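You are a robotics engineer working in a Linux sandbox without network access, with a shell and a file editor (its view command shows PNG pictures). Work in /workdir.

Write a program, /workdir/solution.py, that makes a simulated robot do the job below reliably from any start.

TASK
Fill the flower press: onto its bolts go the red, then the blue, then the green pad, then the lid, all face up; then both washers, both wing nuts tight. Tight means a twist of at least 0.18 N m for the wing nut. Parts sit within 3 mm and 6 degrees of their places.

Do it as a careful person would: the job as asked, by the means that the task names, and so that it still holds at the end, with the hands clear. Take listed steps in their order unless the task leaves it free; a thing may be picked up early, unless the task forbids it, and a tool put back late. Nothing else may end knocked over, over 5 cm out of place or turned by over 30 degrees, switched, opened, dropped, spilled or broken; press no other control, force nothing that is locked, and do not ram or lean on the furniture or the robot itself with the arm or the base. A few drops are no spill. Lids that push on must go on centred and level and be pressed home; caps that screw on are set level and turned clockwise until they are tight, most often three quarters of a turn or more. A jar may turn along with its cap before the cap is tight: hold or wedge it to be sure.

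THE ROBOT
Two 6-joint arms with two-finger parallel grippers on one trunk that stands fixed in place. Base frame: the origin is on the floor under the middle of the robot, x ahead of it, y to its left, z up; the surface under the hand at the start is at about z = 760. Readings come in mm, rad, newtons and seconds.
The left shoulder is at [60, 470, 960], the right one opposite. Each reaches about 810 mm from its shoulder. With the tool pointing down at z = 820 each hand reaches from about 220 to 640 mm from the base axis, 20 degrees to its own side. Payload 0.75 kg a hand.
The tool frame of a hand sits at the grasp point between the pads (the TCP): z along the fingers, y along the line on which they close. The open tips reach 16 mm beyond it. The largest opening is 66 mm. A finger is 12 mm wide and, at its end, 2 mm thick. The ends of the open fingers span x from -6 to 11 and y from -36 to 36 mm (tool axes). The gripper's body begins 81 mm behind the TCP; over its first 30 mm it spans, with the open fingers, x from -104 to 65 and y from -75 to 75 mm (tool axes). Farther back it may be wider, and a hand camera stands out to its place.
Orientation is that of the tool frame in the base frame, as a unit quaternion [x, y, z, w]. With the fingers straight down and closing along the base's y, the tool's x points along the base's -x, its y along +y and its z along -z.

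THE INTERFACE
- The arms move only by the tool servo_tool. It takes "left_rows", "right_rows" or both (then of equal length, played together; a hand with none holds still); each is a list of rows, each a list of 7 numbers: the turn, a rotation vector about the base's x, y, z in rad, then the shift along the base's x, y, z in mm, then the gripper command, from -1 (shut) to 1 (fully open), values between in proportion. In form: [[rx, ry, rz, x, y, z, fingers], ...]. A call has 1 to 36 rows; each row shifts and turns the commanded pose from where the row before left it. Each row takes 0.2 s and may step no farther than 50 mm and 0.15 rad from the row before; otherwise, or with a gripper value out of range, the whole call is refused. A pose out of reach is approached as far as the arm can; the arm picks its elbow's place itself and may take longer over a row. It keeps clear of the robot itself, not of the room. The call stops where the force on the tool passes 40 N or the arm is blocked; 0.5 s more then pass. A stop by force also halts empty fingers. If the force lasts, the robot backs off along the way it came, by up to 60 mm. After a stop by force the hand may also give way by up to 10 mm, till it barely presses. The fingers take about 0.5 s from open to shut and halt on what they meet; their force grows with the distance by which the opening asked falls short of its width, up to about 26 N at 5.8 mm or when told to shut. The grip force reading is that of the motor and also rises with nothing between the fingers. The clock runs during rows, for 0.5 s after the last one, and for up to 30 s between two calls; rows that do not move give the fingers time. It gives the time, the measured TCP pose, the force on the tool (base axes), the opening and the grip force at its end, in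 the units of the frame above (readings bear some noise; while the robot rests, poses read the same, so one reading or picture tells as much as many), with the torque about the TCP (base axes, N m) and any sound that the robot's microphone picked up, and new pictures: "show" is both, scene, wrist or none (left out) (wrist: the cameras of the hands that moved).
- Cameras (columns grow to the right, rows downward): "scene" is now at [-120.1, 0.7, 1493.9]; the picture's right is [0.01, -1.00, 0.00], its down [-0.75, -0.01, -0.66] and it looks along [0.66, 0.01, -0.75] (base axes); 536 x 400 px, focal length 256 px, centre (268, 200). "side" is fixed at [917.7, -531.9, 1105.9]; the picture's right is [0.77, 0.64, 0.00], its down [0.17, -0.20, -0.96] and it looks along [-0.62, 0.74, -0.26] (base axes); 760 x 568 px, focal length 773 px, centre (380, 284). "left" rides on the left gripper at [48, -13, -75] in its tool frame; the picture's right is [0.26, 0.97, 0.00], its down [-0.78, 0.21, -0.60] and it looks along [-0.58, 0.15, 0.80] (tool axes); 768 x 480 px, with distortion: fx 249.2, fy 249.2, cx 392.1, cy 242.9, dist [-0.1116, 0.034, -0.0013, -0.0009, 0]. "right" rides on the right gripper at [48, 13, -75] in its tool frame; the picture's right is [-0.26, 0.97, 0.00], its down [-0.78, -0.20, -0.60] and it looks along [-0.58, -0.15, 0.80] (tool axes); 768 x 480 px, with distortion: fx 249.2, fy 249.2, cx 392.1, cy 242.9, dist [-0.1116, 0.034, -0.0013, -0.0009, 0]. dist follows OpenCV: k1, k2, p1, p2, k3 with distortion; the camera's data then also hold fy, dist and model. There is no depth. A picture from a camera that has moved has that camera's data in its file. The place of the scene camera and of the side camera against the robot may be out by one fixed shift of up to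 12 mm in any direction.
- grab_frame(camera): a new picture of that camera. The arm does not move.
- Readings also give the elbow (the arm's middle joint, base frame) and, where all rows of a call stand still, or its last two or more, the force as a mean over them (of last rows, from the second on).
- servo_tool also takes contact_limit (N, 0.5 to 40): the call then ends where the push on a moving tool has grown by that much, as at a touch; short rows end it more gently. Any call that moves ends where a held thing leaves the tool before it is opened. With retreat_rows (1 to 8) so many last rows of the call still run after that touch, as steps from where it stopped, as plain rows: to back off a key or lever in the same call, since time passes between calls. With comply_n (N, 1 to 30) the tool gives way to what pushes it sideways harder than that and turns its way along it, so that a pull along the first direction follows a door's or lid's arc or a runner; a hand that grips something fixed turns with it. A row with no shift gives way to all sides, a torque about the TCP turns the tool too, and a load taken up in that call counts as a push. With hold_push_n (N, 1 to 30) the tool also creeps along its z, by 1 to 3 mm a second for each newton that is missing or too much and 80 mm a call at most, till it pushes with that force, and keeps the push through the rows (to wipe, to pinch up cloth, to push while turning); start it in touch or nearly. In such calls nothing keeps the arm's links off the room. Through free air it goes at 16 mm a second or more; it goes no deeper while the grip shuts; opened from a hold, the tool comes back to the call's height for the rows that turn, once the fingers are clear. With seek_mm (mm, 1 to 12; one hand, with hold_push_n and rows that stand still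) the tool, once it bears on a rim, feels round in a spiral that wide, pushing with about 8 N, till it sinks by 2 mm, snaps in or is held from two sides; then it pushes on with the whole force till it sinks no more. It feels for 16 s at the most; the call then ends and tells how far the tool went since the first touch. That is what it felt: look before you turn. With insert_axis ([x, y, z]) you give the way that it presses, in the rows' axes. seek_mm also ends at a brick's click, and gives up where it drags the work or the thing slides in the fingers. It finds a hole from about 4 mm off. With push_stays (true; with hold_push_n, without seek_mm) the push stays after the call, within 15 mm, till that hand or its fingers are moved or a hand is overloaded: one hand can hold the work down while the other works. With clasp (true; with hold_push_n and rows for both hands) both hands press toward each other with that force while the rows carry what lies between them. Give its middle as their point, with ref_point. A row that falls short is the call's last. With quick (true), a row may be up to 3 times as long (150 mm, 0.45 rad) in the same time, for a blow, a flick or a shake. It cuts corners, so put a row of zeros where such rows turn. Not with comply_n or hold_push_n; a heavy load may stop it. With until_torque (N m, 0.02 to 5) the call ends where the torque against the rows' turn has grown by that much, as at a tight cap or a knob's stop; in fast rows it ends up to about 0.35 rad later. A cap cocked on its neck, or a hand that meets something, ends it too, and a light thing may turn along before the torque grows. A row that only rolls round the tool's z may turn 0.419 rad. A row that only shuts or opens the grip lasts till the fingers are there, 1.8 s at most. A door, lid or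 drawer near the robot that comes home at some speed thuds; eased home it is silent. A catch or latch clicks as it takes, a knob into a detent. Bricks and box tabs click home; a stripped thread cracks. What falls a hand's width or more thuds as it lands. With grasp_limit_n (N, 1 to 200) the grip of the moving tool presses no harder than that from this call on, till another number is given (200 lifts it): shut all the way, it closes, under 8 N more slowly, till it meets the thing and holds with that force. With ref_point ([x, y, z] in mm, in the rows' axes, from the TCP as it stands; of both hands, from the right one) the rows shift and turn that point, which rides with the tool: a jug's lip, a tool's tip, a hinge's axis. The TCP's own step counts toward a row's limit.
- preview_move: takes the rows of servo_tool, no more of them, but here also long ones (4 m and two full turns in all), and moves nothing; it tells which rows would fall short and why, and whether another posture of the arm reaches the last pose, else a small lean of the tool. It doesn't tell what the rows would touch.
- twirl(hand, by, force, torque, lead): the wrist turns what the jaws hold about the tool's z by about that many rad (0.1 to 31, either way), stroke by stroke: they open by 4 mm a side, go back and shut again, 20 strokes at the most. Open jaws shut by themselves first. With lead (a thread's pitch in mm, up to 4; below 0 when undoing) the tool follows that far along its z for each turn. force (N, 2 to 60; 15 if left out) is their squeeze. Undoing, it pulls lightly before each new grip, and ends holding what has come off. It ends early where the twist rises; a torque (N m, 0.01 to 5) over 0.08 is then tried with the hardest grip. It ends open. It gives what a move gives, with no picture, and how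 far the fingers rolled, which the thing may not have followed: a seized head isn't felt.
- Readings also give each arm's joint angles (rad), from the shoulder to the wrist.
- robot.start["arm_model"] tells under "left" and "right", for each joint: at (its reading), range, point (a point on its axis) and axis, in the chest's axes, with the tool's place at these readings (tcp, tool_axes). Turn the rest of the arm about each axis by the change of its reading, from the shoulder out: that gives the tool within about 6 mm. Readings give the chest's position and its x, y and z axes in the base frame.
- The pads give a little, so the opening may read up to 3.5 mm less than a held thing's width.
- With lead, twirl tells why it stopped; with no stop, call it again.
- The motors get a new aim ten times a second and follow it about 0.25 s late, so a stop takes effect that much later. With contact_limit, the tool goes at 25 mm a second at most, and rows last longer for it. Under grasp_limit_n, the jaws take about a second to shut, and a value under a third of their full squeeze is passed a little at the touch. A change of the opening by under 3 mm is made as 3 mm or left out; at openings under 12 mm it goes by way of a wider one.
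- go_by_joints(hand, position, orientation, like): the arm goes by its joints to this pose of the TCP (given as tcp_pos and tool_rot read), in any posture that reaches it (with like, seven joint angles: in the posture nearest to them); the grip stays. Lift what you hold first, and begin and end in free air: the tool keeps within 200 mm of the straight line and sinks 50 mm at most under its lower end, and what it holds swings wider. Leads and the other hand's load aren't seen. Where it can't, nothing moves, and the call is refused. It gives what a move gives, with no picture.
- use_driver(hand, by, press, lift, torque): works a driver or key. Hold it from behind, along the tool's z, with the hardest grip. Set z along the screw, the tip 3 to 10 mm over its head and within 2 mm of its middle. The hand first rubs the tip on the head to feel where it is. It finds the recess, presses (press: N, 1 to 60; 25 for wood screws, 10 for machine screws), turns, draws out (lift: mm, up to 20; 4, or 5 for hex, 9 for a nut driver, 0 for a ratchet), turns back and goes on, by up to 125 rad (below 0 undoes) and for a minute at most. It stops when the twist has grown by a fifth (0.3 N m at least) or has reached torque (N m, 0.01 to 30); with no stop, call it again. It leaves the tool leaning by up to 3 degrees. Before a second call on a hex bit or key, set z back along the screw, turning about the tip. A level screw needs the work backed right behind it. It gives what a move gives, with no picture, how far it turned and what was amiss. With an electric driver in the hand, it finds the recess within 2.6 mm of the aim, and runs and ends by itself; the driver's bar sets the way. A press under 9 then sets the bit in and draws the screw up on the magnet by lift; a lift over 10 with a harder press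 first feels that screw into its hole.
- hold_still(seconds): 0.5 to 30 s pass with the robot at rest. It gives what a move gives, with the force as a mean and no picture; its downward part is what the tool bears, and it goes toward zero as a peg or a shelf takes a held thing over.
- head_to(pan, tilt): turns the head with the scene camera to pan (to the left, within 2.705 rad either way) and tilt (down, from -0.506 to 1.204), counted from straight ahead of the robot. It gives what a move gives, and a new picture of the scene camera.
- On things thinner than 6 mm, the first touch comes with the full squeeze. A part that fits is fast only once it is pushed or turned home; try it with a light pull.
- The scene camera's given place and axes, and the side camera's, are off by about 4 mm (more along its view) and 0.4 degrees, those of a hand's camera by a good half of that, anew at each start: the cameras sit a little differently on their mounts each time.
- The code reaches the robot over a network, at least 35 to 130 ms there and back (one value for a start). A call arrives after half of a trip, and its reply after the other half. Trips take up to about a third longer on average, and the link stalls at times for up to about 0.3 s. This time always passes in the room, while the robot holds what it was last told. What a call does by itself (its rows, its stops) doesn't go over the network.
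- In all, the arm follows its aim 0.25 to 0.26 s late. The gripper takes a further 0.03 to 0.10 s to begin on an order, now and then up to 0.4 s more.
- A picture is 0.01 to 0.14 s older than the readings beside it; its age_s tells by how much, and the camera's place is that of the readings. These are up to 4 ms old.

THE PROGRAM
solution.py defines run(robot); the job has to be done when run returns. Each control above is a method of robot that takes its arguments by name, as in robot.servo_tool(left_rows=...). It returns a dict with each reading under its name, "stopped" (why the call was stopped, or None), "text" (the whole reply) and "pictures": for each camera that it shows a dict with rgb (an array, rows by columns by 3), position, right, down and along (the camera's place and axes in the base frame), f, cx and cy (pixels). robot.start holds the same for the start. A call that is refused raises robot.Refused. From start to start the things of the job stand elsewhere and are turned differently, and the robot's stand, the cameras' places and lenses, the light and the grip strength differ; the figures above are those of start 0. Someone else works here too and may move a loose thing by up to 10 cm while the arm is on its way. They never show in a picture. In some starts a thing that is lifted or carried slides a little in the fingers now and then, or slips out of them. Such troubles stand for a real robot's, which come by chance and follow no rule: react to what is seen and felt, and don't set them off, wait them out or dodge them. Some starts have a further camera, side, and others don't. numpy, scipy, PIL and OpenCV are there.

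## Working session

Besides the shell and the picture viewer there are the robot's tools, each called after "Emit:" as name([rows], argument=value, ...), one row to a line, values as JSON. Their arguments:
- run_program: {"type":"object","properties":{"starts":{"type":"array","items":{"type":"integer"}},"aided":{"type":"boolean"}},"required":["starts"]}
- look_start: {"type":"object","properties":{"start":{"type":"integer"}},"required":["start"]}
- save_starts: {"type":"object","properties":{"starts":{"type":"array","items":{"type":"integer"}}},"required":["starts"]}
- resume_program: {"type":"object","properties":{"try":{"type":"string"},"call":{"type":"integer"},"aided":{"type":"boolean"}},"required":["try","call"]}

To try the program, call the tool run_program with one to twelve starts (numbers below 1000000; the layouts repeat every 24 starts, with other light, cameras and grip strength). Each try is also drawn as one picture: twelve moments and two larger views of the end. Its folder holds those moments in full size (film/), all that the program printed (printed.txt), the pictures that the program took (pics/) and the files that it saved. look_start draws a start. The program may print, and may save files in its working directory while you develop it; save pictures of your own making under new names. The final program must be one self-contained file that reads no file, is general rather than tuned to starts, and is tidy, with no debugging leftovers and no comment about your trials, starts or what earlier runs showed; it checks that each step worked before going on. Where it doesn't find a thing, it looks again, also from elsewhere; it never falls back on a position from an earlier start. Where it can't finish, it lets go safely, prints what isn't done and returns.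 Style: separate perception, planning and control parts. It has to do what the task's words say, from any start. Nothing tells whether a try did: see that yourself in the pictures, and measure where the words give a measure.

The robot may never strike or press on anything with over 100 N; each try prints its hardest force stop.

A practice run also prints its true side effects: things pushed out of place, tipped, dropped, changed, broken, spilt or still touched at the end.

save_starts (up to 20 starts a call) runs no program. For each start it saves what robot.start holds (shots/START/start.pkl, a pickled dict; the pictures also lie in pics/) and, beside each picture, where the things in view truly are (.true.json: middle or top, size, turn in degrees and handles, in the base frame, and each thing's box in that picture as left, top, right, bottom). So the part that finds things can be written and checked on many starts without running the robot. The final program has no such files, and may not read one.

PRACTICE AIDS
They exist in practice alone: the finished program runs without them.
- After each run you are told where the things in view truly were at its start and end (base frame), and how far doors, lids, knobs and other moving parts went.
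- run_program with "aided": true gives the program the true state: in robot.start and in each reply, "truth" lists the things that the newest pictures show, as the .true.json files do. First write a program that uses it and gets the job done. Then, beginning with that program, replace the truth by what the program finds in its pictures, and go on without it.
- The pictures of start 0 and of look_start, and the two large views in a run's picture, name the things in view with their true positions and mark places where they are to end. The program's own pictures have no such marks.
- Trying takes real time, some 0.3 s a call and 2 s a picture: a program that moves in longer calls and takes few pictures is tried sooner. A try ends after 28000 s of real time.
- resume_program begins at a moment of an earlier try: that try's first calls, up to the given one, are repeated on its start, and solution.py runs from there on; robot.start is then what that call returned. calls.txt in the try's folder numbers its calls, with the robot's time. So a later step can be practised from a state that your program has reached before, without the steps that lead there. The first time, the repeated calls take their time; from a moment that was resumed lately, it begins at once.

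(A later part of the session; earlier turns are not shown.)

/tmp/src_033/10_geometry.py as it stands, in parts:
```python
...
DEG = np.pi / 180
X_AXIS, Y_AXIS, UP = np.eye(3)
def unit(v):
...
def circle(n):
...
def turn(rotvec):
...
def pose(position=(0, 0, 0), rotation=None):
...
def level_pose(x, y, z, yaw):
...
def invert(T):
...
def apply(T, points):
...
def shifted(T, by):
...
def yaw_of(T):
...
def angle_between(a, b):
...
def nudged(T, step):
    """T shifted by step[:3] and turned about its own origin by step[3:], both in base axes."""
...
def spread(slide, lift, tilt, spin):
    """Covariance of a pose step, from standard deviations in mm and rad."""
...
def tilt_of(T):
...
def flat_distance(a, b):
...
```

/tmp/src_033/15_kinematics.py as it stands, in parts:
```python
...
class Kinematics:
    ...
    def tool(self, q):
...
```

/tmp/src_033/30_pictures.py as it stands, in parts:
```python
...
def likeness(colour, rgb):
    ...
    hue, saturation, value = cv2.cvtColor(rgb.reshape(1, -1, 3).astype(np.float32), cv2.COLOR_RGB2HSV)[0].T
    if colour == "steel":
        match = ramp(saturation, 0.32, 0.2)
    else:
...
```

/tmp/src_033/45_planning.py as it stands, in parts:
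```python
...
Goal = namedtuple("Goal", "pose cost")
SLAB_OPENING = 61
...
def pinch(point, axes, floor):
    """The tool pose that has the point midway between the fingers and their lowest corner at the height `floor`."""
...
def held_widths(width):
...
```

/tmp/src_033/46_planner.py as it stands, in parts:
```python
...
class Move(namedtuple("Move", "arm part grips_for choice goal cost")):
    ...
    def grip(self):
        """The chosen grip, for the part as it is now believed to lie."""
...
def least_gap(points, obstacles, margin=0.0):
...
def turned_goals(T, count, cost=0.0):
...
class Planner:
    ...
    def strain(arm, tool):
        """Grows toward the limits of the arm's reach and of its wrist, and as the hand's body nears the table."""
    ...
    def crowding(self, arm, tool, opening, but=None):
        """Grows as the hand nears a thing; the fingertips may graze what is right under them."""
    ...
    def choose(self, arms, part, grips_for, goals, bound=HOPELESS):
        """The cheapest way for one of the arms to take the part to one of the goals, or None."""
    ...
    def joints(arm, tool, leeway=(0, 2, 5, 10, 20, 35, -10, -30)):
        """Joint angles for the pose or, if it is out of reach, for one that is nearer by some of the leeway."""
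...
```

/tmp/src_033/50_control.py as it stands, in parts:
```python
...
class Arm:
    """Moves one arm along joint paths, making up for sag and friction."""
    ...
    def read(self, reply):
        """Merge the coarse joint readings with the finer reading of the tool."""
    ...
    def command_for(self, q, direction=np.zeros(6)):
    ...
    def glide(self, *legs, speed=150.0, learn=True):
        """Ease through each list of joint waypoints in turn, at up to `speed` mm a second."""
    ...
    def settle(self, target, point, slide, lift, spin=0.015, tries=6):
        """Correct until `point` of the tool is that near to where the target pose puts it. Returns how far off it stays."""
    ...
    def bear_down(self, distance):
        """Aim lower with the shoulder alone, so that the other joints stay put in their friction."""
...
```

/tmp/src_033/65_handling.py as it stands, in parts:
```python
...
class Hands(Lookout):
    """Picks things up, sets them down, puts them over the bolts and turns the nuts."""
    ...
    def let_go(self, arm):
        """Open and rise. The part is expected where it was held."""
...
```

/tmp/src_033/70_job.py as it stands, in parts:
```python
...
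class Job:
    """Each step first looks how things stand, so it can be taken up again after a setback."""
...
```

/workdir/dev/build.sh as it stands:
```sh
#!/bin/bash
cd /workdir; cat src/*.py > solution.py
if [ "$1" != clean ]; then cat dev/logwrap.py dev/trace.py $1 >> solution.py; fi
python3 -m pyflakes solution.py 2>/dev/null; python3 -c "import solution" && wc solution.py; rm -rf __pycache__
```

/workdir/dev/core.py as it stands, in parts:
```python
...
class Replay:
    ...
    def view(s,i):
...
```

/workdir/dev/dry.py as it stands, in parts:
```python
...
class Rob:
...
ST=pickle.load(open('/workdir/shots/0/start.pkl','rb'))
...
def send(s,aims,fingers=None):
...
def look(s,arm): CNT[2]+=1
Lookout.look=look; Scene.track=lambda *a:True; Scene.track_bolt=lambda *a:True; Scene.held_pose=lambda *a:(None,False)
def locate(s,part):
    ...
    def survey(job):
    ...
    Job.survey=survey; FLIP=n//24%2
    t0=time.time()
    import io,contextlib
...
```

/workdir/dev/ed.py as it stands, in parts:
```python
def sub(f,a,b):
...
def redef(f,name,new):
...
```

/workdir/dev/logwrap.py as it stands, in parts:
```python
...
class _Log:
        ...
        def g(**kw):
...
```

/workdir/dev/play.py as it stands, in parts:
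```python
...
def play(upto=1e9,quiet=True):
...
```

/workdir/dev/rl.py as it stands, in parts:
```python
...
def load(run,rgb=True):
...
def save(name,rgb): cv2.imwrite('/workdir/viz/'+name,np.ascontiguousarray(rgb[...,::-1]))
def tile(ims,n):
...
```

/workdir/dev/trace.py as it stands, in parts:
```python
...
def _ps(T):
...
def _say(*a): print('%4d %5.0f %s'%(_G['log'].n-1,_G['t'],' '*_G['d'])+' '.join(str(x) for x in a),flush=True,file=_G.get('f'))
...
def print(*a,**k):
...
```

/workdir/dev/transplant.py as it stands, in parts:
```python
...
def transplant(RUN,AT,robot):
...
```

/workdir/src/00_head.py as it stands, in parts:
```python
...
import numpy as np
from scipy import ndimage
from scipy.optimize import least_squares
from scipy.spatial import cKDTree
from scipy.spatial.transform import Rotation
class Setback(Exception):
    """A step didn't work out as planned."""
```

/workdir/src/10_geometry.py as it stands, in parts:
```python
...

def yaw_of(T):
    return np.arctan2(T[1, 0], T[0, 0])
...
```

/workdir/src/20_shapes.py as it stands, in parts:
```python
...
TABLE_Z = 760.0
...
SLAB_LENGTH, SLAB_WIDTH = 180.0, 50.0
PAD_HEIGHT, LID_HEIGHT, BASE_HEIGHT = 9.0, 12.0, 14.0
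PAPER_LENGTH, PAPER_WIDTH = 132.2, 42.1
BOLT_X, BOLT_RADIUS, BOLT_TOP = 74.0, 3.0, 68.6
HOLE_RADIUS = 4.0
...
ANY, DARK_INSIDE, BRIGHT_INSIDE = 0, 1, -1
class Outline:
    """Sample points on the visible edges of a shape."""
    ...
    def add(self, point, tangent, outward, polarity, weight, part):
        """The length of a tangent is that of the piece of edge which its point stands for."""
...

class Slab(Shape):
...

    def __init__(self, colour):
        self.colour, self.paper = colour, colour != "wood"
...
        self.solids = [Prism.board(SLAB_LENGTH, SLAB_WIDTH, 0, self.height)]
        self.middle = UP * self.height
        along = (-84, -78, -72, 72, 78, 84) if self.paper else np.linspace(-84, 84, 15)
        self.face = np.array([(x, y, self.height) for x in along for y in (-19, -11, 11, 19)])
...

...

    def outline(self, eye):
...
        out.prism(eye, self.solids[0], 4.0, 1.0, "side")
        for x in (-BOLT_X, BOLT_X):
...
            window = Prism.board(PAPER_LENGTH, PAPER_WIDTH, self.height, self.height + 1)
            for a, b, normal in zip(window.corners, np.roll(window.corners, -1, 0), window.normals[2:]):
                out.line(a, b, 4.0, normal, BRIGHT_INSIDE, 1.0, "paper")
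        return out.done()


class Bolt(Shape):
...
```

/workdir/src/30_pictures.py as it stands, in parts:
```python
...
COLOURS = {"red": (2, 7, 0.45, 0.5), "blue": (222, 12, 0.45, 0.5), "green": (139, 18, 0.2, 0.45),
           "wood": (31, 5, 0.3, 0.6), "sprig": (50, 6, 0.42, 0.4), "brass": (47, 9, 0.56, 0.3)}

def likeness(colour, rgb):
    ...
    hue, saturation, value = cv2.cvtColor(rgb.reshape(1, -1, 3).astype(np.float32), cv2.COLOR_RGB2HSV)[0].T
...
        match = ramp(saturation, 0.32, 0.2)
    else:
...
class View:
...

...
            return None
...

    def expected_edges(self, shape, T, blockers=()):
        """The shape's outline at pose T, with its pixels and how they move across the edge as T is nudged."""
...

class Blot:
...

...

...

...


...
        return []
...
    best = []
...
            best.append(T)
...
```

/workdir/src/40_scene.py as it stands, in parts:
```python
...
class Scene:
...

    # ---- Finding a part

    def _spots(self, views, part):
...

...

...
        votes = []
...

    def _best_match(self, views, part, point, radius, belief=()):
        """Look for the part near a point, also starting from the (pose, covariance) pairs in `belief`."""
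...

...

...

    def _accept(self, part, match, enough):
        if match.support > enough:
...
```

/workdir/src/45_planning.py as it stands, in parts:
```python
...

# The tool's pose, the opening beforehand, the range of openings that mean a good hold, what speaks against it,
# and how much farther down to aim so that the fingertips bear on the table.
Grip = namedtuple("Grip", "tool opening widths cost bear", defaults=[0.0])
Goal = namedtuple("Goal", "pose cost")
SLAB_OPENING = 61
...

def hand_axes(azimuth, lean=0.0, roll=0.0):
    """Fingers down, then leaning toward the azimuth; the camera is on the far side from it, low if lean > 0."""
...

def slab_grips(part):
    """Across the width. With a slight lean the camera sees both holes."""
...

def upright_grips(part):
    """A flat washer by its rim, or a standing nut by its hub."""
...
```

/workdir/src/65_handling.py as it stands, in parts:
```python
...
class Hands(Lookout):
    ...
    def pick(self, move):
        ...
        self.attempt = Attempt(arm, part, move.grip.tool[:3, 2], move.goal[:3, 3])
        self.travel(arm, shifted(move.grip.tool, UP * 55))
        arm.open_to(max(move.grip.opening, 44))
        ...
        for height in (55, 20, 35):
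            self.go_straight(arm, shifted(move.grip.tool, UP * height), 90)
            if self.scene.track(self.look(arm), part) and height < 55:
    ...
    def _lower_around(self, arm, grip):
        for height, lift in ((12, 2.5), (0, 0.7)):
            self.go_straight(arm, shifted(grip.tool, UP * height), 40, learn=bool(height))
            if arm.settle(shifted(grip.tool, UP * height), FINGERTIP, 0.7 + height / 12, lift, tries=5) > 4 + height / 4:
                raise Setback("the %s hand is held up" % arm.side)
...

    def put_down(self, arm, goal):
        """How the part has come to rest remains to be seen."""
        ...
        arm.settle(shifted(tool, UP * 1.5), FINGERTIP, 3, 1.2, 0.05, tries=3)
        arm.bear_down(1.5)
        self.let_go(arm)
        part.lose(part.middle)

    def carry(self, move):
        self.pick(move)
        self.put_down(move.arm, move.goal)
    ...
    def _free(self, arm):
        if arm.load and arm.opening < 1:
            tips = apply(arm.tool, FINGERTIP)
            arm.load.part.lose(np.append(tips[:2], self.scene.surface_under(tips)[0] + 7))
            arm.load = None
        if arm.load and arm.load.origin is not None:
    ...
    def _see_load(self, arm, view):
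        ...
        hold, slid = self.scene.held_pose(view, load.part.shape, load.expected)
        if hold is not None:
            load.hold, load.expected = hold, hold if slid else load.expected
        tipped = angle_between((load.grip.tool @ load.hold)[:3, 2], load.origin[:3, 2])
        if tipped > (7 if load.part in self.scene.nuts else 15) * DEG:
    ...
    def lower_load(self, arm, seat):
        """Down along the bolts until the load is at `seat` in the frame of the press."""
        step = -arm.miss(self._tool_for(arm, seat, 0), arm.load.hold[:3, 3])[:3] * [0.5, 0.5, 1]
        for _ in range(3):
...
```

```bash
cd /workdir; export OMP_NUM_THREADS=1 OPENBLAS_NUM_THREADS=1; cat > /tmp/e4.py <<'EOF'
exec(open('/workdir/dev/ed.py').read())
sub('00','from scipy import ndimage\n','from scipy import ndimage\nfrom scipy.optimize import least_squares\n')
redef('20','Slab','''
class Slab(Shape):
    """A pad, with a paper window in a coloured frame, or the wooden lid with its painted sprig.
    Only on the top do more than `least_print` of the points in `field` show the `print_colour`."""

    def __init__(self, colour):
        self.colour, self.paper = colour, colour != "wood"
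        self.height, self.print_colour, self.least_print = (PAD_HEIGHT, "paper", 0.3) if self.paper else (LID_HEIGHT, "sprig", 0.04)
        self.solids = [Prism.board(SLAB_LENGTH, SLAB_WIDTH, 0, self.height)]
        self.middle = UP * self.height
        along = (-84, -78, -72, 72, 78, 84) if self.paper else np.linspace(-84, 84, 15)
        self.face = np.array([(x, y, self.height) for x in along for y in (-19, -11, 11, 19)])
        self.field = np.array([(x, y, self.height) for x in range(-45, 46, 3) for y in range(-15, 16, 3)])

    def turned_over(self, T):
        return T @ pose(self.middle, turn(X_AXIS * np.pi))

    def outline(self, eye):
        out, top_shows = Outline(), eye[2] > self.height / 2
        out.prism(eye, self.solids[0], 4.0, 1.0, "side")
        for x in (-BOLT_X, BOLT_X):
            out.arc(self.middle * top_shows + X_AXIS * x, HOLE_RADIUS, ANY, 1.0, "hole")
        if self.paper and top_shows:
            window = Prism.board(PAPER_LENGTH, PAPER_WIDTH, self.height, self.height + 1)
            for a, b, normal in zip(window.corners, np.roll(window.corners, -1, 0), window.normals[2:]):
                out.line(a, b, 4.0, normal, BRIGHT_INSIDE, 1.0, "paper")
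        return out.done()
''')
sub('30','"brass": (47, 9, 0.56, 0.3)}','"sprig": (50, 6, 0.42, 0.4), "brass": (47, 9, 0.56, 0.3)}')
sub('30','    if colour == "steel":\n        match','    if colour in ("steel", "paper"):\n        match')
sub('30','''    def expected_edges(self''','''    def print_share(self, slab, T, blockers):
        """How much of a slab's top shows its print, or None if the top isn't well in view."""
        points = apply(T, slab.field)
        seen = self.sees(points, blockers) & (unit(self.eye - points) @ T[:3, 2] > 0.3)
        if seen.mean() < 0.6:
            return None
        return float(likeness(slab.print_colour, sample(self.rgb, self.pixels(points[seen])) / self.white).mean())

    def expected_edges(self''')
open('/workdir/src/30_pictures.py','a').write('''
class Blot:
    """Where one view shows a slab's colour around a point."""

    CELL, HALF = 2.5, 70

    def __init__(self, view, slab, point):
        self.eye, self.slab, self.low = view.eye, slab, point - np.array([1, 1, 0]) * self.HALF * self.CELL
        rgb, shown = view.plan(self.low, [2 * self.HALF + 1] * 2, self.CELL, point[2])
        coloured = ndimage.binary_opening((likeness(slab.colour, rgb / view.white) > 0.4) & shown, np.ones((2, 2)))
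        cells = np.argwhere(coloured)
        self.points = self.low + np.pad(cells[::len(cells) // 100 + 1], ((0, 0), (0, 1))) * self.CELL
        self._distance = ndimage.distance_transform_edt(shown & ~coloured) * self.CELL
        corners = slab.hull
        self._rim = np.linspace(corners[corners[:, 0] < 0], corners[corners[:, 0] < 0] * [-1, 1, 1], 9).reshape(-1, 3)

    def misfit(self, T):
        """How far the coloured sight lines pass by a slab at T, and how far its edges are from the colour."""
        back, half = invert(T), np.array([SLAB_LENGTH, SLAB_WIDTH, self.slab.height]) / 2
        eye = apply(back, self.eye)
        across = unit(np.cross((apply(back, self.points) - eye)[:, None], np.eye(3)))
        passing = (np.abs(across @ (eye - UP * half[2])) - np.abs(across) @ half).max(1, initial=0)
        rays = apply(T, self._rim) - self.eye
        cells = (self.eye + rays * (self.low[2] - self.eye[2]) / np.minimum(rays[:, 2:], -1) - self.low)[:, :2] / self.CELL
        return np.append(passing, ndimage.map_coordinates(self._distance, cells.T, order=1, mode="nearest"))


def tumbled_poses(views, slab, point):
    """Poses at any tilt and height in which a slab would best account for its colour around a point."""
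    blots = [Blot(view, slab, point) for view in views]
    if sum(len(blot.points) > 20 for blot in blots) < 2:
        return []
    centre, fits = np.median(np.vstack([blot.points for blot in blots]), 0), []
    for yaw, roll in itertools.product(range(0, 180, 30), (0, 60, -60)):
        start = pose(centre, slab.resting(yaw * DEG, roll * DEG)[:3, :3])
        fit = least_squares(lambda step: np.concatenate([blot.misfit(nudged(start, step)) for blot in blots]), np.zeros(6),
                            loss="cauchy", f_scale=5, x_scale=[20] * 3 + [0.3] * 3, ftol=1e-3, max_nfev=25)
        fits.append((fit.cost, nudged(start, fit.x)))
    best = []
    for _, T in sorted(fits, key=lambda fit: fit[0]):
        if all(cKDTree(apply(other, slab.hull)).query(apply(T, slab.hull))[0].max() > 5 for other in best):
            best.append(T)
    return best[:4] + [slab.turned_over(T) for T in best[:4]]

''')
redef('40','Scene._best_match','''
    def _has_room(self, part, T):
        """Could the part be at T, given the other things?"""
        core = apply(T, part.shape.face - UP * part.shape.height / 2)
        return (not self._is_another(part, apply(T, part.shape.middle)) and core[:, 2].min() > TABLE_Z - 6
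                and np.median(gaps_to(core, self.obstacles(part))) > 0)

    def _face_checked(self, views, slab, T):
        """The pose T or, if the print shows that the other side is the top, the one turned over."""
        votes = []
        for candidate in (T, slab.shape.turned_over(T)):
            shares = [view.print_share(slab.shape, candidate, self.blockers(view, slab)) for view in views]
            votes.append((max((share for share in shares if share is not None), default=slab.shape.least_print), candidate))
        return max(votes, key=lambda vote: vote[0])[1]

    def _best_match(self, views, part, point, radius, belief=()):
        """Look for the part near a point, also starting from the (pose, covariance) pairs in `belief`."""
        shape, is_slab = part.shape, isinstance(part.shape, Slab)
        views = self._views_of(views, part, point + circle(12) * min(0.5 * shape.size, 50))[:4]

        def better(best, views, guesses):
            matches = (self._match(views, part, *guess) for guess in guesses)
            return max([best] + [match for match in matches if self._has_room(part, match.pose)], key=lambda match: match.support)

        best = better(NO_MATCH, views, belief)
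        orders = [views[first:] + views[:first] for first in range(len(views))]
        for tries, order in enumerate(orders):
            if best.support < shape.sure_support - 0.04 * tries:
                best = better(best, order, self._guesses(order[0], part, point, radius))
        if is_slab and best.support < shape.sure_support - 0.06:
            guesses = [(T, spread(2.5, 3, 0.08, 0.04)) for T in tumbled_poses(views, shape, point)]
            for order in orders:
                best = better(best, order, guesses)
        return best._replace(pose=self._face_checked(views, part, best.pose)) if is_slab and best.support else best
''')
EOF
python3 /tmp/e4.py; cat > /tmp/b8.py <<'EOF'
import sys,time; exec(open('/workdir/dev/transplant.py').read())
RUN,AT=sys.argv[1],int(sys.argv[2])
import pickle
src=open('/workdir/dev/play.py').read()
# stop just as identify is reached
O={'RUN':RUN,'__name__':'old'}; exec(src,O); GOT=[]
_i=O['Scene'].identify
def ident(s,views,part,point):
    if O['PB'].n>AT: GOT.extend([s,views,part,point]); raise O['Stop']
    return _i(s,views,part,point)
O['Scene'].identify=ident; O['play']()
exec(open('/workdir/dev/core.py').read())
seen=set()
def walk(o):
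    if id(o) in seen: return
    seen.add(id(o))
    if isinstance(o,dict): [walk(v) for v in o.values()]
    elif isinstance(o,(list,tuple)): [walk(v) for v in o]
    elif type(o).__module__=='old' and type(o).__name__ in globals():
        o.__class__=globals()[type(o).__name__]; walk(o.__dict__)
        if type(o) is Slab: o.__init__(o.colour)
walk(GOT); s,views,part,point=GOT
ps=lambda T:'%s y%.0f t%.0f'%(apply(T,part.shape.middle/2),yaw_of(T)/DEG,tilt_of(T)/DEG)
t=time.time(); P=tumbled_poses(views,part.shape,point); print(time.time()-t)
for T in P: m=s._match(views,part,T,spread(2.5,3,.08,.04)); print(ps(T),'->%.2f'%m.support,ps(m.pose))
t=time.time(); print(s.identify(views,part,point),part.pose is not None and ps(part.pose),time.time()-t)
EOF
python3 /tmp/b8.py 033_start29 170 > /tmp/o1 2>&1 & python3 /tmp/b8.py 033_start45 125 > /tmp/o2 2>&1; wait; cat /tmp/o1 /tmp/o2
```

```text
Setback in 'put the green pad on': stopped in row 9 (left hand): the held thing left the tool; the commanded pose is now the measured one
Traceback (most recent call last):
  File "/tmp/b8.py", line 24, in <module>
    t=time.time(); P=tumbled_poses(views,part.shape,point); print(time.time()-t)
                     ~~~~~~~~~~~~~^^^^^^^^^^^^^^^^^^^^^^^^
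  File "/workdir/src/30_pictures.py", line 341, in tumbled_poses
    return best[:4] + [slab.turned_over(T) for T in best[:4]]
                       ^^^^^^^^^^^^^^^^
AttributeError: 'Slab' object has no attribute 'turned_over'
Setback in 'put the blue pad on': stopped in row 9 (left hand): the held thing left the tool; the commanded pose is now the measured one
1.0156621932983398
[461.24 115.8  818.58] y76 t19 ->0.00 [461.24 115.8  818.58] y76 t19
[459.   124.07 826.56] y75 t48 ->0.00 [459.   124.07 826.56] y75 t48
[462.74 132.54 830.85] y74 t19 ->0.00 [462.74 132.54 830.85] y74 t19
[457.31 142.64 863.14] y-116 t129 ->0.00 [457.31 142.64 863.14] y-116 t129
[461.24 115.8  818.58] y76 t161 ->0.00 [461.24 115.8  818.58] y76 t161
[459.   124.07 826.56] y75 t132 ->0.00 [459.   124.07 826.56] y75 t132
[462.74 132.54 830.85] y74 t161 ->0.00 [462.74 132.54 830.85] y74 t161
[457.31 142.64 863.14] y-116 t51 ->0.00 [457.31 142.64 863.14] y-116 t51
True [458.17 106.54 821.24] y78 t22 23.776177644729614
```

```bash
cd /workdir; export OMP_NUM_THREADS=1 OPENBLAS_NUM_THREADS=1; sed -i 's/^seen=set()/seen={}/; s/seen.add(id(o))/seen[id(o)]=o/' /tmp/b8.py; cat >> /tmp/b8.py <<'EOF'
ims=[]
for v in views:
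    b=Blot(v,part.shape,point); rgb,sh=v.plan(b.low,[141]*2,2.5,point[2]); im=rgb.clip(0,255).astype(np.uint8); im[(b._distance==0)&sh]=(255,0,255); im[~sh]=0
    im=cv2.resize(im,None,fx=3,fy=3,interpolation=0)
    r=apply(P[0],b._rim)-v.eye; c=(v.eye+r*(b.low[2]-v.eye[2])/r[:,2:]-b.low)[:,:2]/2.5
    for y,x in c: cv2.circle(im,(int(x*3+1),int(y*3+1)),2,(0,255,255),-1)
    ims.append(im)
np.save('/tmp/im%s.npy'%RUN,tile(ims,3))
EOF
python3 /tmp/b8.py 033_start29 170 > /tmp/o1 2>&1 & python3 /tmp/b8.py 033_start45 125 > /tmp/o2 2>&1; wait; cat /tmp/o1; python3 -c "
import numpy as np,cv2; cv2.imwrite('/workdir/viz/a.png',np.vstack([np.load('/tmp/im033_start%d.npy'%s) for s in (29,45)])[...,::-1])"
```

```text
Setback in 'put the green pad on': stopped in row 9 (left hand): the held thing left the tool; the commanded pose is now the measured one
0.5918095111846924
[549.03 114.32 781.73] y99 t74 ->0.76 [552.98 115.83 784.44] y99 t59
[550.94 114.37 780.69] y99 t68 ->0.76 [553.04 115.84 784.37] y99 t59
[549.03 114.32 781.73] y99 t106 ->0.00 [549.03 114.32 781.73] y99 t106
[550.94 114.37 780.69] y99 t112 ->0.69 [553.05 116.02 783.41] y99 t121
True [553.03 115.84 784.38] y99 t59 14.592032194137573
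```

View /workdir/viz/a.png

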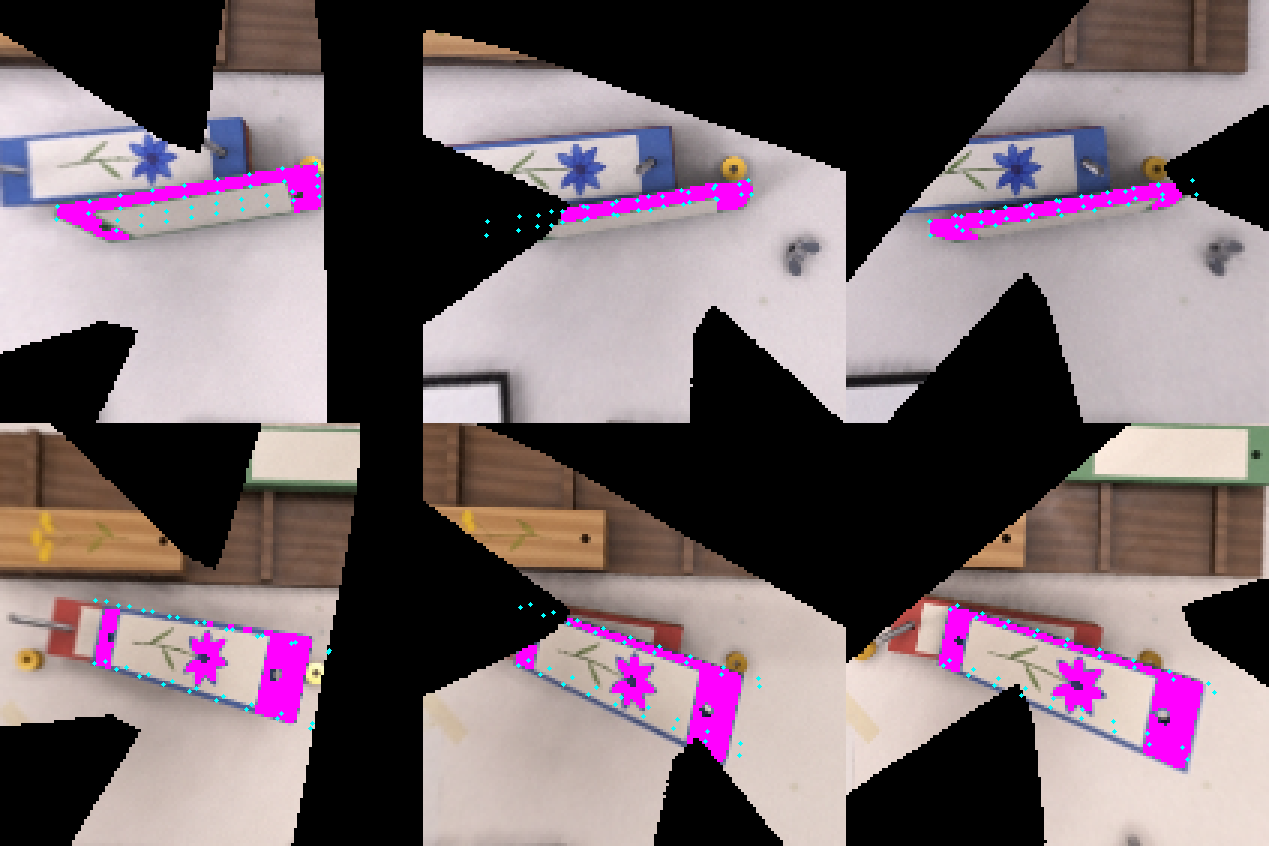

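```bash
cd /workdir; export OMP_NUM_THREADS=1 OPENBLAS_NUM_THREADS=1; cat > /tmp/e5.py <<'EOF'
exec(open('/workdir/dev/ed.py').read())
sub('30','''        self._distance = ndimage.distance_transform_edt(shown & ~coloured) * self.CELL
        corners = slab.hull
        self._rim = np.linspace(corners[corners[:, 0] < 0], corners[corners[:, 0] < 0] * [-1, 1, 1], 9).reshape(-1, 3)
''','''        self._distance = np.where(shown, ndimage.distance_transform_edt(~coloured), 0.5) * self.CELL
        self._ends = np.array(list(itertools.product((-88, -70, 70, 88), (-23, 0, 23), (1, slab.height - 1))))
''')
sub('30','how far its edges are from','how far its ends are from')
sub('30','apply(T, self._rim)','apply(T, self._ends)')
EOF
python3 /tmp/e5.py; sed -i '/^ims=\[\]/,$d' /tmp/b8.py
(python3 /tmp/b8.py 033_start29 170; python3 /tmp/b8.py 033_start29 212) > /tmp/o1 2>&1 & (python3 /tmp/b8.py 033_start45 125; python3 /tmp/b8.py 033_start45 138) > /tmp/o2 2>&1; wait; cat /tmp/o1 /tmp/o2 | grep -v Setback
```

```text
0.5846734046936035
[551.63 115.13 785.21] y99 t62 ->0.75 [553.04 115.85 784.48] y99 t59
[551.2  114.45 785.85] y97 t62 ->0.76 [553.02 115.84 784.51] y99 t59
[549.73 114.09 783.66] y99 t106 ->0.00 [549.73 114.09 783.66] y99 t106
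[545.69 112.59 779.55] y97 t70 ->0.00 [545.69 112.59 779.55] y97 t70
[551.63 115.13 785.21] y99 t118 ->0.69 [553.05 116.02 783.53] y99 t121
[551.2  114.45 785.85] y97 t118 ->0.69 [553.04 116.02 783.57] y99 t121
[549.73 114.09 783.66] y99 t74 ->0.76 [552.99 115.83 784.47] y99 t59
[545.69 112.59 779.55] y97 t110 ->0.00 [545.69 112.59 779.55] y97 t110
True [553.03 116.01 784.6 ] y-81 t59 16.27199363708496
0.5379972457885742
[553.06 115.1  787.18] y96 t49 ->0.77 [553.99 115.98 781.78] y95 t46
[548.02 116.4  788.45] y94 t59 ->0.00 [548.02 116.4  788.45] y94 t59
[547.39 116.31 779.75] y93 t55 ->0.00 [547.39 116.31 779.75] y93 t55
[528.95 150.69 855.17] y79 t63 ->0.00 [528.95 150.69 855.17] y79 t63
[553.06 115.1  787.18] y96 t131 ->0.72 [554.23 115.98 781.15] y96 t134
[548.02 116.4  788.45] y94 t121 ->0.00 [548.02 116.4  788.45] y94 t121
[547.39 116.31 779.75] y93 t125 ->0.00 [547.39 116.31 779.75] y93 t125
[528.95 150.69 855.17] y79 t117 ->0.00 [528.95 150.69 855.17] y79 t117
True [553.99 115.99 781.79] y95 t46 14.441253423690796
0.6084749698638916
[456.86 104.63 821.65] y78 t23 ->0.84 [458.11 106.33 821.28] y78 t22
[440.99 121.67 896.55] y61 t32 ->0.00 [440.99 121.67 896.55] y61 t32
[452.41 143.37 865.09] y50 t34 ->0.00 [452.41 143.37 865.09] y50 t34
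[441.04 128.9  898.23] y58 t41 ->0.00 [441.04 128.9  898.23] y58 t41
[456.86 104.63 821.65] y78 t157 ->0.84 [458.2  106.44 820.9 ] y78 t158
[440.99 121.67 896.55] y61 t148 ->0.00 [440.99 121.67 896.55] y61 t148
[452.41 143.37 865.09] y50 t146 ->0.00 [452.41 143.37 865.09] y50 t146
[441.04 128.9  898.23] y58 t139 ->0.00 [441.04 128.9  898.23] y58 t139
True [458.1  106.33 821.3 ] y78 t22 17.15903377532959
0.5478482246398926
[475.66 192.89 910.28] y72 t48 ->0.00 [475.66 192.89 910.28] y72 t48
[467.88 183.1  922.05] y122 t78 ->0.00 [467.88 183.1  922.05] y122 t78
[415.52 153.45 902.4 ] y25 t39 ->0.00 [415.52 153.45 902.4 ] y25 t39
[414.13 158.9  888.65] y-162 t27 ->0.00 [414.13 158.9  888.65] y-162 t27
[475.66 192.89 910.28] y72 t132 ->0.00 [475.66 192.89 910.28] y72 t132
[467.88 183.1  922.05] y122 t102 ->0.00 [467.88 183.1  922.05] y122 t102
[415.52 153.45 902.4 ] y25 t141 ->0.00 [415.52 153.45 902.4 ] y25 t141
[414.13 158.9  888.65] y-162 t153 ->0.00 [414.13 158.9  888.65] y-162 t153
False False 7.188770055770874
```

```bash
cd /workdir; export OMP_NUM_THREADS=1 OPENBLAS_NUM_THREADS=1; cat > /tmp/e6.py <<'EOF'
exec(open('/workdir/dev/ed.py').read())
redef('30','tumbled_poses','''
def tumbled_poses(views, slab, point):
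    """Poses at any tilt, on the table or up on the bolts, in which a slab would best account for its colour around a point."""
    blots = [Blot(view, slab, np.append(point[:2], TABLE_Z + 35)) for view in views]
    if sum(len(blot.points) > 20 for blot in blots) < 2:
        return []
    centre, fits = np.median(np.vstack([blot.points for blot in blots]), 0), []
    most = np.array([150, 150, 45, np.pi, np.pi, np.pi])
    for yaw, roll in itertools.product(range(0, 180, 20), range(0, 180, 45)):
        start = pose(centre, slab.resting(yaw * DEG, roll * DEG)[:3, :3])
        fit = least_squares(lambda step: np.concatenate([blot.misfit(nudged(start, step)) for blot in blots]), np.zeros(6),
                            bounds=(-most, most), loss="cauchy", f_scale=5, x_scale=[20] * 3 + [0.3] * 3, ftol=1e-3, max_nfev=25)
        fits.append((fit.cost, nudged(start, fit.x)))
    best = []
    for _, T in sorted(fits, key=lambda fit: fit[0]):
        if all(cKDTree(apply(other, slab.hull)).query(apply(T, slab.hull))[0].max() > 5 for other in best):
            best.append(T)
    return best[:4] + [slab.turned_over(T) for T in best[:4]]
''')
sub('10','''def yaw_of(T):''','''def hinged(T, point, rotvec):
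    """T turned about a point, both given in its own frame."""
    return T @ pose(point, turn(rotvec)) @ pose(-point)


def yaw_of(T):''')
sub('45','''# The tool's pose, the opening beforehand, the range of openings that mean a good hold, what speaks against it,
# and how much farther down to aim so that the fingertips bear on the table.
Grip = namedtuple("Grip", "tool opening widths cost bear", defaults=[0.0])
''','')
sub('45','''def hand_axes(''','''class Grip(namedtuple("Grip", "tool opening widths cost bear", defaults=[0.0])):
    """The tool's pose, the opening beforehand, the range of openings that mean a good hold, what speaks against it,
    and how much farther down to aim so that the fingertips bear on the table."""

    def above(self, height):
        """A pose on the way in, with the part in the plane midway between the fingers."""
        return shifted(self.tool, unit(UP - self.tool[:3, 1] * self.tool[2, 1]) * height)


def hand_axes(''')
redef('45','slab_grips','''
def width_grips(part, alongs, leans):
    """A slab across its width, if there is room with the fingertips past its lower face.
    With a slight lean the camera sees both holes."""
    T = part.pose if part.pose[2, 2] > 0 else part.shape.turned_over(part.pose)
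    return [Grip(T @ pinch(part.shape.middle / 2 + X_AXIS * along, hand_axes(azimuth, lean * DEG), floor), SLAB_OPENING,
                 held_widths(SLAB_WIDTH), cost + ((lean - 15) / 25) ** 2 + ((abs(along) - alongs[0]) / 25) ** 2)
            for floor, cost in ((-4.5, 0), (1.2, 1), (4.5, 8)) for azimuth in (0, np.pi) for lean in leans for along in alongs]


def slab_grips(part):
    return width_grips(part, (0, -10, 10, -20, 20, -35, 35, -60, 60), range(-30, 41, 5))
''')
sub('45','''def upright_grips(part):''','''def end_grips(part):
    """A slab near one end, to turn it over like a page."""
    return [grip._replace(cost=grip.cost / 3) for grip in width_grips(part, (55, -55), range(-55, 56, 5))]


def edge_grips(part):
    """A slab that leans steeply, by the faces at its upper edge; the jaws may have to turn it into line."""
    shape, upper, grips = part.shape, np.sign(part.pose[2, 1]), []
    for along, askew, depth, azimuth, lean in itertools.product(range(-80, 81, 20), (0, -18, 18), (16, 8), (0, np.pi), (-25, 0, 25, 40)):
        frame = part.pose @ pose((along, upper * (SLAB_WIDTH - depth) / 2, shape.height / 2), turn(-X_AXIS * upper * (90 + askew) * DEG))
        grips.append(Grip(frame @ pinch(np.zeros(3), hand_axes(azimuth, lean * DEG), -depth / 2), round(shape.height + depth + 6),
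                          (shape.height - 4, shape.height + 5), (along / 60) ** 2 + (askew / 18) ** 2 + (lean / 35) ** 2 + 32 / depth))
    return grips


def upright_grips(part):''')
redef('46','Planner.relay_slab','''
    def _slab_places(self, slab):
        """Goals for a slab to lie face up on the rack."""
        places = [self.scene.rack @ pose(place) for place in Rack.places]
        return [goal for T in places if least_gap(apply(T, slab.shape.skin), self.scene.things(slab)) > 3
                for goal in turned_goals(T, 2, flat_distance(T[:3, 3], self.scene.press.middle) / 300)]

    def relay_slab(self, slab):
        """The cheapest move to the rack that leaves a slab face up or, failing that, better placed; or None."""
        places, tilt = self._slab_places(slab), tilt_of(slab.pose)
        elsewhere = [Goal(T, cost) if tilt < np.pi / 2 else Goal(slab.shape.turned_over(T), cost + 12)
                     for T, cost in places if flat_distance(T[:3, 3], slab.middle) > 30 or np.sin(tilt) > 0.2]
        ways = [(slab_grips, elsewhere)]
        if abs(slab.pose[2, 1]) > 0.45:
            ways.append((edge_grips, [Goal(hinged(T, Y_AXIS * SLAB_WIDTH / 2, -X_AXIS * roll * DEG), cost + (roll - 40) / 20)
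                                      for T, cost in places for roll in (40, 50, 60, 68)]))
            ways.append((edge_grips, [Goal(T @ level_pose(0, 0, 0, np.pi), cost) for T, cost in ways[-1][1]]))
        if tilt > 130 * DEG:
            ways.append((end_grips, [Goal(hinged(T, X_AXIS * end * SLAB_LENGTH / 2, Y_AXIS * end * pitch * DEG), cost + (pitch - 60) / 8)
                                     for T, cost in places for end in (-1, 1) for pitch in (60, 70, 80)]))
        moves = (self.choose(self.arms.values(), slab, *way) for way in ways)
        return min(filter(None, moves), key=lambda move: move.cost, default=None)
''')
sub('65','self.travel(arm, shifted(move.grip.tool, UP * 55))','self.travel(arm, move.grip.above(55))')
sub('65','self.go_straight(arm, shifted(move.grip.tool, UP * height), 90)','self.go_straight(arm, move.grip.above(height), 90)')
sub('65','self.go_straight(arm, shifted(grip.tool, UP * height), 40','self.go_straight(arm, grip.above(height), 40')
sub('65','arm.settle(shifted(grip.tool, UP * height), FINGERTIP','arm.settle(grip.above(height), FINGERTIP')
sub('65','''        if hold is not None:
            load.hold, load.expected = hold, hold if slid else load.expected
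        tipped = angle_between((load.grip.tool @ load.hold)''','''        if hold is None:
            raise Setback("the %s can't be made out in the fingers" % load.part.name)
        load.hold, load.expected = hold, hold if slid else load.expected
        tipped = angle_between((load.grip.tool @ hold)''')
sub('65','''        """Down along the bolts until the load is at `seat` in the frame of the press."""
''','''        """Down along the bolts until the load, or the fingertips under it, are at `seat` in the frame of the press."""
        tips = apply(invert(arm.load.hold), finger_corners(FINGER_CUTS[:1], 0, 0))[:, 2].min()
        seat = shifted(seat, UP * max(-tips, 0))
''')
EOF
python3 /tmp/e6.py; dev/build.sh
sed -i 's/Scene.held_pose=lambda \*a:(None,False)/Scene.held_pose=lambda s,v,sh,e:(e,False)/' dev/dry.py
cat > /tmp/b9.py <<'EOF'
src=open('/workdir/dev/dry.py').read()
src=src[:src.index("    t0=time.time()")]+'''
    job=Job(Rob(ST)); job.survey(); sc=job.scene; P=job.planner; pad=sc.pads[1]; sc.pads[0].lose(None); sc.press.shape.add_slab(pad.shape); H=sc.press.shape.height
    for a in job.arms.values(): job.hands.park(a)
    def lean(side,roll,x,down):
        T=hinged(sc.press.pose@pose((x,side*H/np.tan(roll*DEG),0)),Y_AXIS*side*25,-X_AXIS*side*roll*DEG)
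        return pad.shape.turned_over(T) if down else T
    cases={'l%d%s%d%s'%(r,'nf'[s<0],x,'d'*d):lean(s,r,x,d) for s in (1,-1) for r,x,d in ((33,50,0),(42,10,0),(42,50,0),(60,10,0),(89,30,0),(55,40,1))}
    cases.update({'down_f':pad.shape.turned_over(sc.press.pose@pose((30,-75,0))),'down_r':pad.shape.turned_over(pad.pose),'down_r0':pad.shape.turned_over(P._slab_places(pad)[0].pose),'bolt':hinged(sc.press.pose@pose((45,3,H)),-X_AXIS*90,-Y_AXIS*21*DEG)})
    o=[];t0=time.time()
    for k,T in cases.items():
        pad.pose=T; m=P.relay_slab(pad); o.append('%s:%s'%(k,m and '%s%.0f'%(m.grips_for.__name__[:2],m.cost)))
    print(n,*o,'%.0fs'%(time.time()-t0),flush=True)
'''
exec(src)
EOF
timeout 550 python3 /tmp/b9.py 0 0 5 2 > /tmp/o1 2>&1 & timeout 550 python3 /tmp/b9.py 0 6 9 21 > /tmp/o2 2>&1; wait; cat /tmp/o1 /tmp/o2
```

```text
  2812  16333 140144 solution.py
0 l33n50:ed5 l42n10:ed7 l42n50:ed5 l60n10:ed4 l89n30:ed3 l55n40d:ed6 l33f50:ed5 l42f10:ed6 l42f50:ed5 l60f10:ed3 l89f30:ed4 l55f40d:ed5 down_f:en2 down_r:en2 down_r0:en2 bolt:sl1 13s
5 l33n50:ed6 l42n10:ed8 l42n50:ed5 l60n10:ed4 l89n30:ed3 l55n40d:ed6 l33f50:ed5 l42f10:ed6 l42f50:ed5 l60f10:ed3 l89f30:ed5 l55f40d:ed4 down_f:en2 down_r:en2 down_r0:en2 bolt:sl1 13s
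2 l33n50:ed5 l42n10:ed7 l42n50:ed5 l60n10:ed4 l89n30:ed3 l55n40d:ed5 l33f50:ed5 l42f10:ed6 l42f50:ed5 l60f10:ed3 l89f30:ed4 l55f40d:ed5 down_f:en2 down_r:en2 down_r0:en2 bolt:sl1 13s
6 l33n50:sl10 l42n10:ed8 l42n50:ed7 l60n10:ed4 l89n30:ed3 l55n40d:ed6 l33f50:ed6 l42f10:ed6 l42f50:ed5 l60f10:ed3 l89f30:ed4 l55f40d:ed5 down_f:en4 down_r:en2 down_r0:en3 bolt:sl1 14s
9 l33n50:ed5 l42n10:ed6 l42n50:ed5 l60n10:ed4 l89n30:ed3 l55n40d:ed5 l33f50:ed6 l42f10:ed6 l42f50:ed5 l60f10:ed3 l89f30:ed3 l55f40d:ed4 down_f:en2 down_r:en2 down_r0:en3 bolt:sl1 16s
21 l33n50:ed5 l42n10:ed6 l42n50:ed5 l60n10:ed4 l89n30:ed3 l55n40d:ed4 l33f50:ed6 l42f10:ed6 l42f50:ed5 l60f10:ed3 l89f30:ed3 l55f40d:ed4 down_f:en2 down_r:en2 down_r0:en3 bolt:sl1 15s
```

```bash
cd /workdir; export OMP_NUM_THREADS=1 OPENBLAS_NUM_THREADS=1; cat > /tmp/e7.py <<'EOF'
exec(open('/workdir/dev/ed.py').read())
sub('46','''            ways.append((edge_grips, [Goal(hinged(T, Y_AXIS * SLAB_WIDTH / 2, -X_AXIS * roll * DEG), cost + (roll - 40) / 20)
                                      for T, cost in places for roll in (40, 50, 60, 68)]))
            ways.append((edge_grips, [Goal(T @ level_pose(0, 0, 0, np.pi), cost) for T, cost in ways[-1][1]]))
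''','''            ways.append((edge_grips, [Goal(hinged(T, Y_AXIS * side * SLAB_WIDTH / 2, -X_AXIS * side * roll * DEG), cost + (roll - 40) / 20)
                                      for T, cost in places for side in (-1, 1) for roll in (40, 50, 60, 68)]))
''')
sub('65','''    def put_down(self, arm, goal):''','''    def _lay_flat(self, arm):
        """Lower the upper end of a slab that stands on the other end, as far as the hand can. It swivels in the fingers."""
        slab, start, path = arm.load.part, arm.tool, []
        corners = apply(start @ arm.load.hold, slab.shape.hull)
        lever = apply(start, FINGERTIP) - corners[np.argsort(corners[:, 2])[:2]].mean(0)
        for angle in np.arange(4 * DEG, np.arcsin(unit(lever)[2]) - 4 * DEG, 4 * DEG):
            tool = shifted(start, turn(unit(np.cross(UP, lever)) * angle) @ lever - lever)
            if np.isinf(self.planner.strain(arm, tool) + self.planner.crowding(arm, tool, SLAB_OPENING, slab)):
                break
            path.append(self.planner.joints(arm, tool))
        if path:
            arm.glide(path, speed=40, learn=False)

    def put_down(self, arm, goal):''')
sub('65','''        arm.bear_down(1.5)
        self.let_go(arm)
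        part.lose(part.middle)
''','''        arm.bear_down(1.5)
        if not part.shape.small and abs(goal[2, 0]) > 0.8:
            self._lay_flat(arm)
        self.let_go(arm)
        part.lose(self.scene.spot_under(part.middle))
''')
sub('65','''            tips = apply(arm.tool, FINGERTIP)
            arm.load.part.lose(np.append(tips[:2], self.scene.surface_under(tips)[0] + 7))
''','''            arm.load.part.lose(self.scene.spot_under(apply(arm.tool, FINGERTIP)))
''')
sub('40','''    # ---- Finding a part
''','''    def spot_under(self, point):
        """Where to look for what has been let go of at a point."""
        return np.append(point[:2], self.surface_under(point)[0] + 7)

    # ---- Finding a part
''')
EOF
python3 /tmp/e7.py; cat > dev/drops.py <<'EOF'

_D={'rng':None,'left':None,'done':[]}
_pk0=Hands.pick
def _pk1(s,move):
    _D['left']=None
    if _D['rng'] is None: _D['rng']=np.random.default_rng(int(abs(sum(s.robot.start['left_tcp_pos'])*10+s.robot.start['pictures']['left']['cx']*1000)))
    _pk0(s,move); g=_D['rng']; p=move.part; key=(p,move.grips_for is hub_grips)
    if p is not s.scene.press and key not in _D['done']:
        _D['done'].append(key)
        if g.random()<(.3 if p in s.scene.nuts and not key[1] else .55): _D['left']=g.uniform(.3,1); _D['skip']=0
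_f0=Arm.follow
def _f1(s,path,learn=True,rest=True):
    if s.load and _D['left'] is not None:
        n=max(3,int(len(path)*_D['left'])); _D['left']=None; aims=[s.command_for(q) for q in path[:n]]
        s.send(aims+[aims[-1]]*7,[0]*(n-1)+[min(s.opening+16,66)]*4+[0]*4); _say('DROP',s.load.part.name,_ps(s.tool@s.load.hold),s.opening)
        s.adrift=True; raise Setback('injected drop')
    _f0(s,path,learn,rest)
Hands.pick=_pk1; Arm.follow=_f1
EOF
dev/build.sh dev/drops.py; (timeout 500 python3 dev/dry.py 0 1 2 3 > /tmp/d1.txt 2>&1 & timeout 500 python3 dev/dry.py 0 12 15 20  > /tmp/d2.txt 2>&1; wait); cat /tmp/d1.txt /tmp/d2.txt | cut -c1-150
```

```text
  2847  16507 142077 solution.py
1 31s [927, 10750, 498] L:res 1.3 l29/30 | L:res 1.3 l29/30 | L:res 1.3 l29/30 | L:res 1.3 l29/30 | L:res 1.3 l29/30 | L:res 1.3 l29/30 Setback in 'pu
2 27s [927, 10483, 498] L:res 1.5 l5/5 | L:res 1.5 l4/5 | L:res 1.5 l4/5 | L:res 1.5 l4/5 | L:res 1.5 l4/5 | L:res 1.5 l4/5 | L:res 1.9 l29/30 | L:res
3 33s [927, 10309, 498]  Setback in 'put the red pad on': the red pad doesn't sit in its place
12 31s [927, 10297, 498]  Setback in 'put the red pad on': the red pad doesn't sit in its place
15 27s [906, 9626, 477] L:res 1.3 l20/20 | L:res 1.4 l29/30 | L:res 1.4 l30/30 | L:res 1.4 l30/30 | L:res 1.4 l30/30 | L:res 1.4 l30/30 | L:res 1.8 l2
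20 34s [927, 10310, 498]  Setback in 'put the red pad on': the red pad doesn't sit in its place
```

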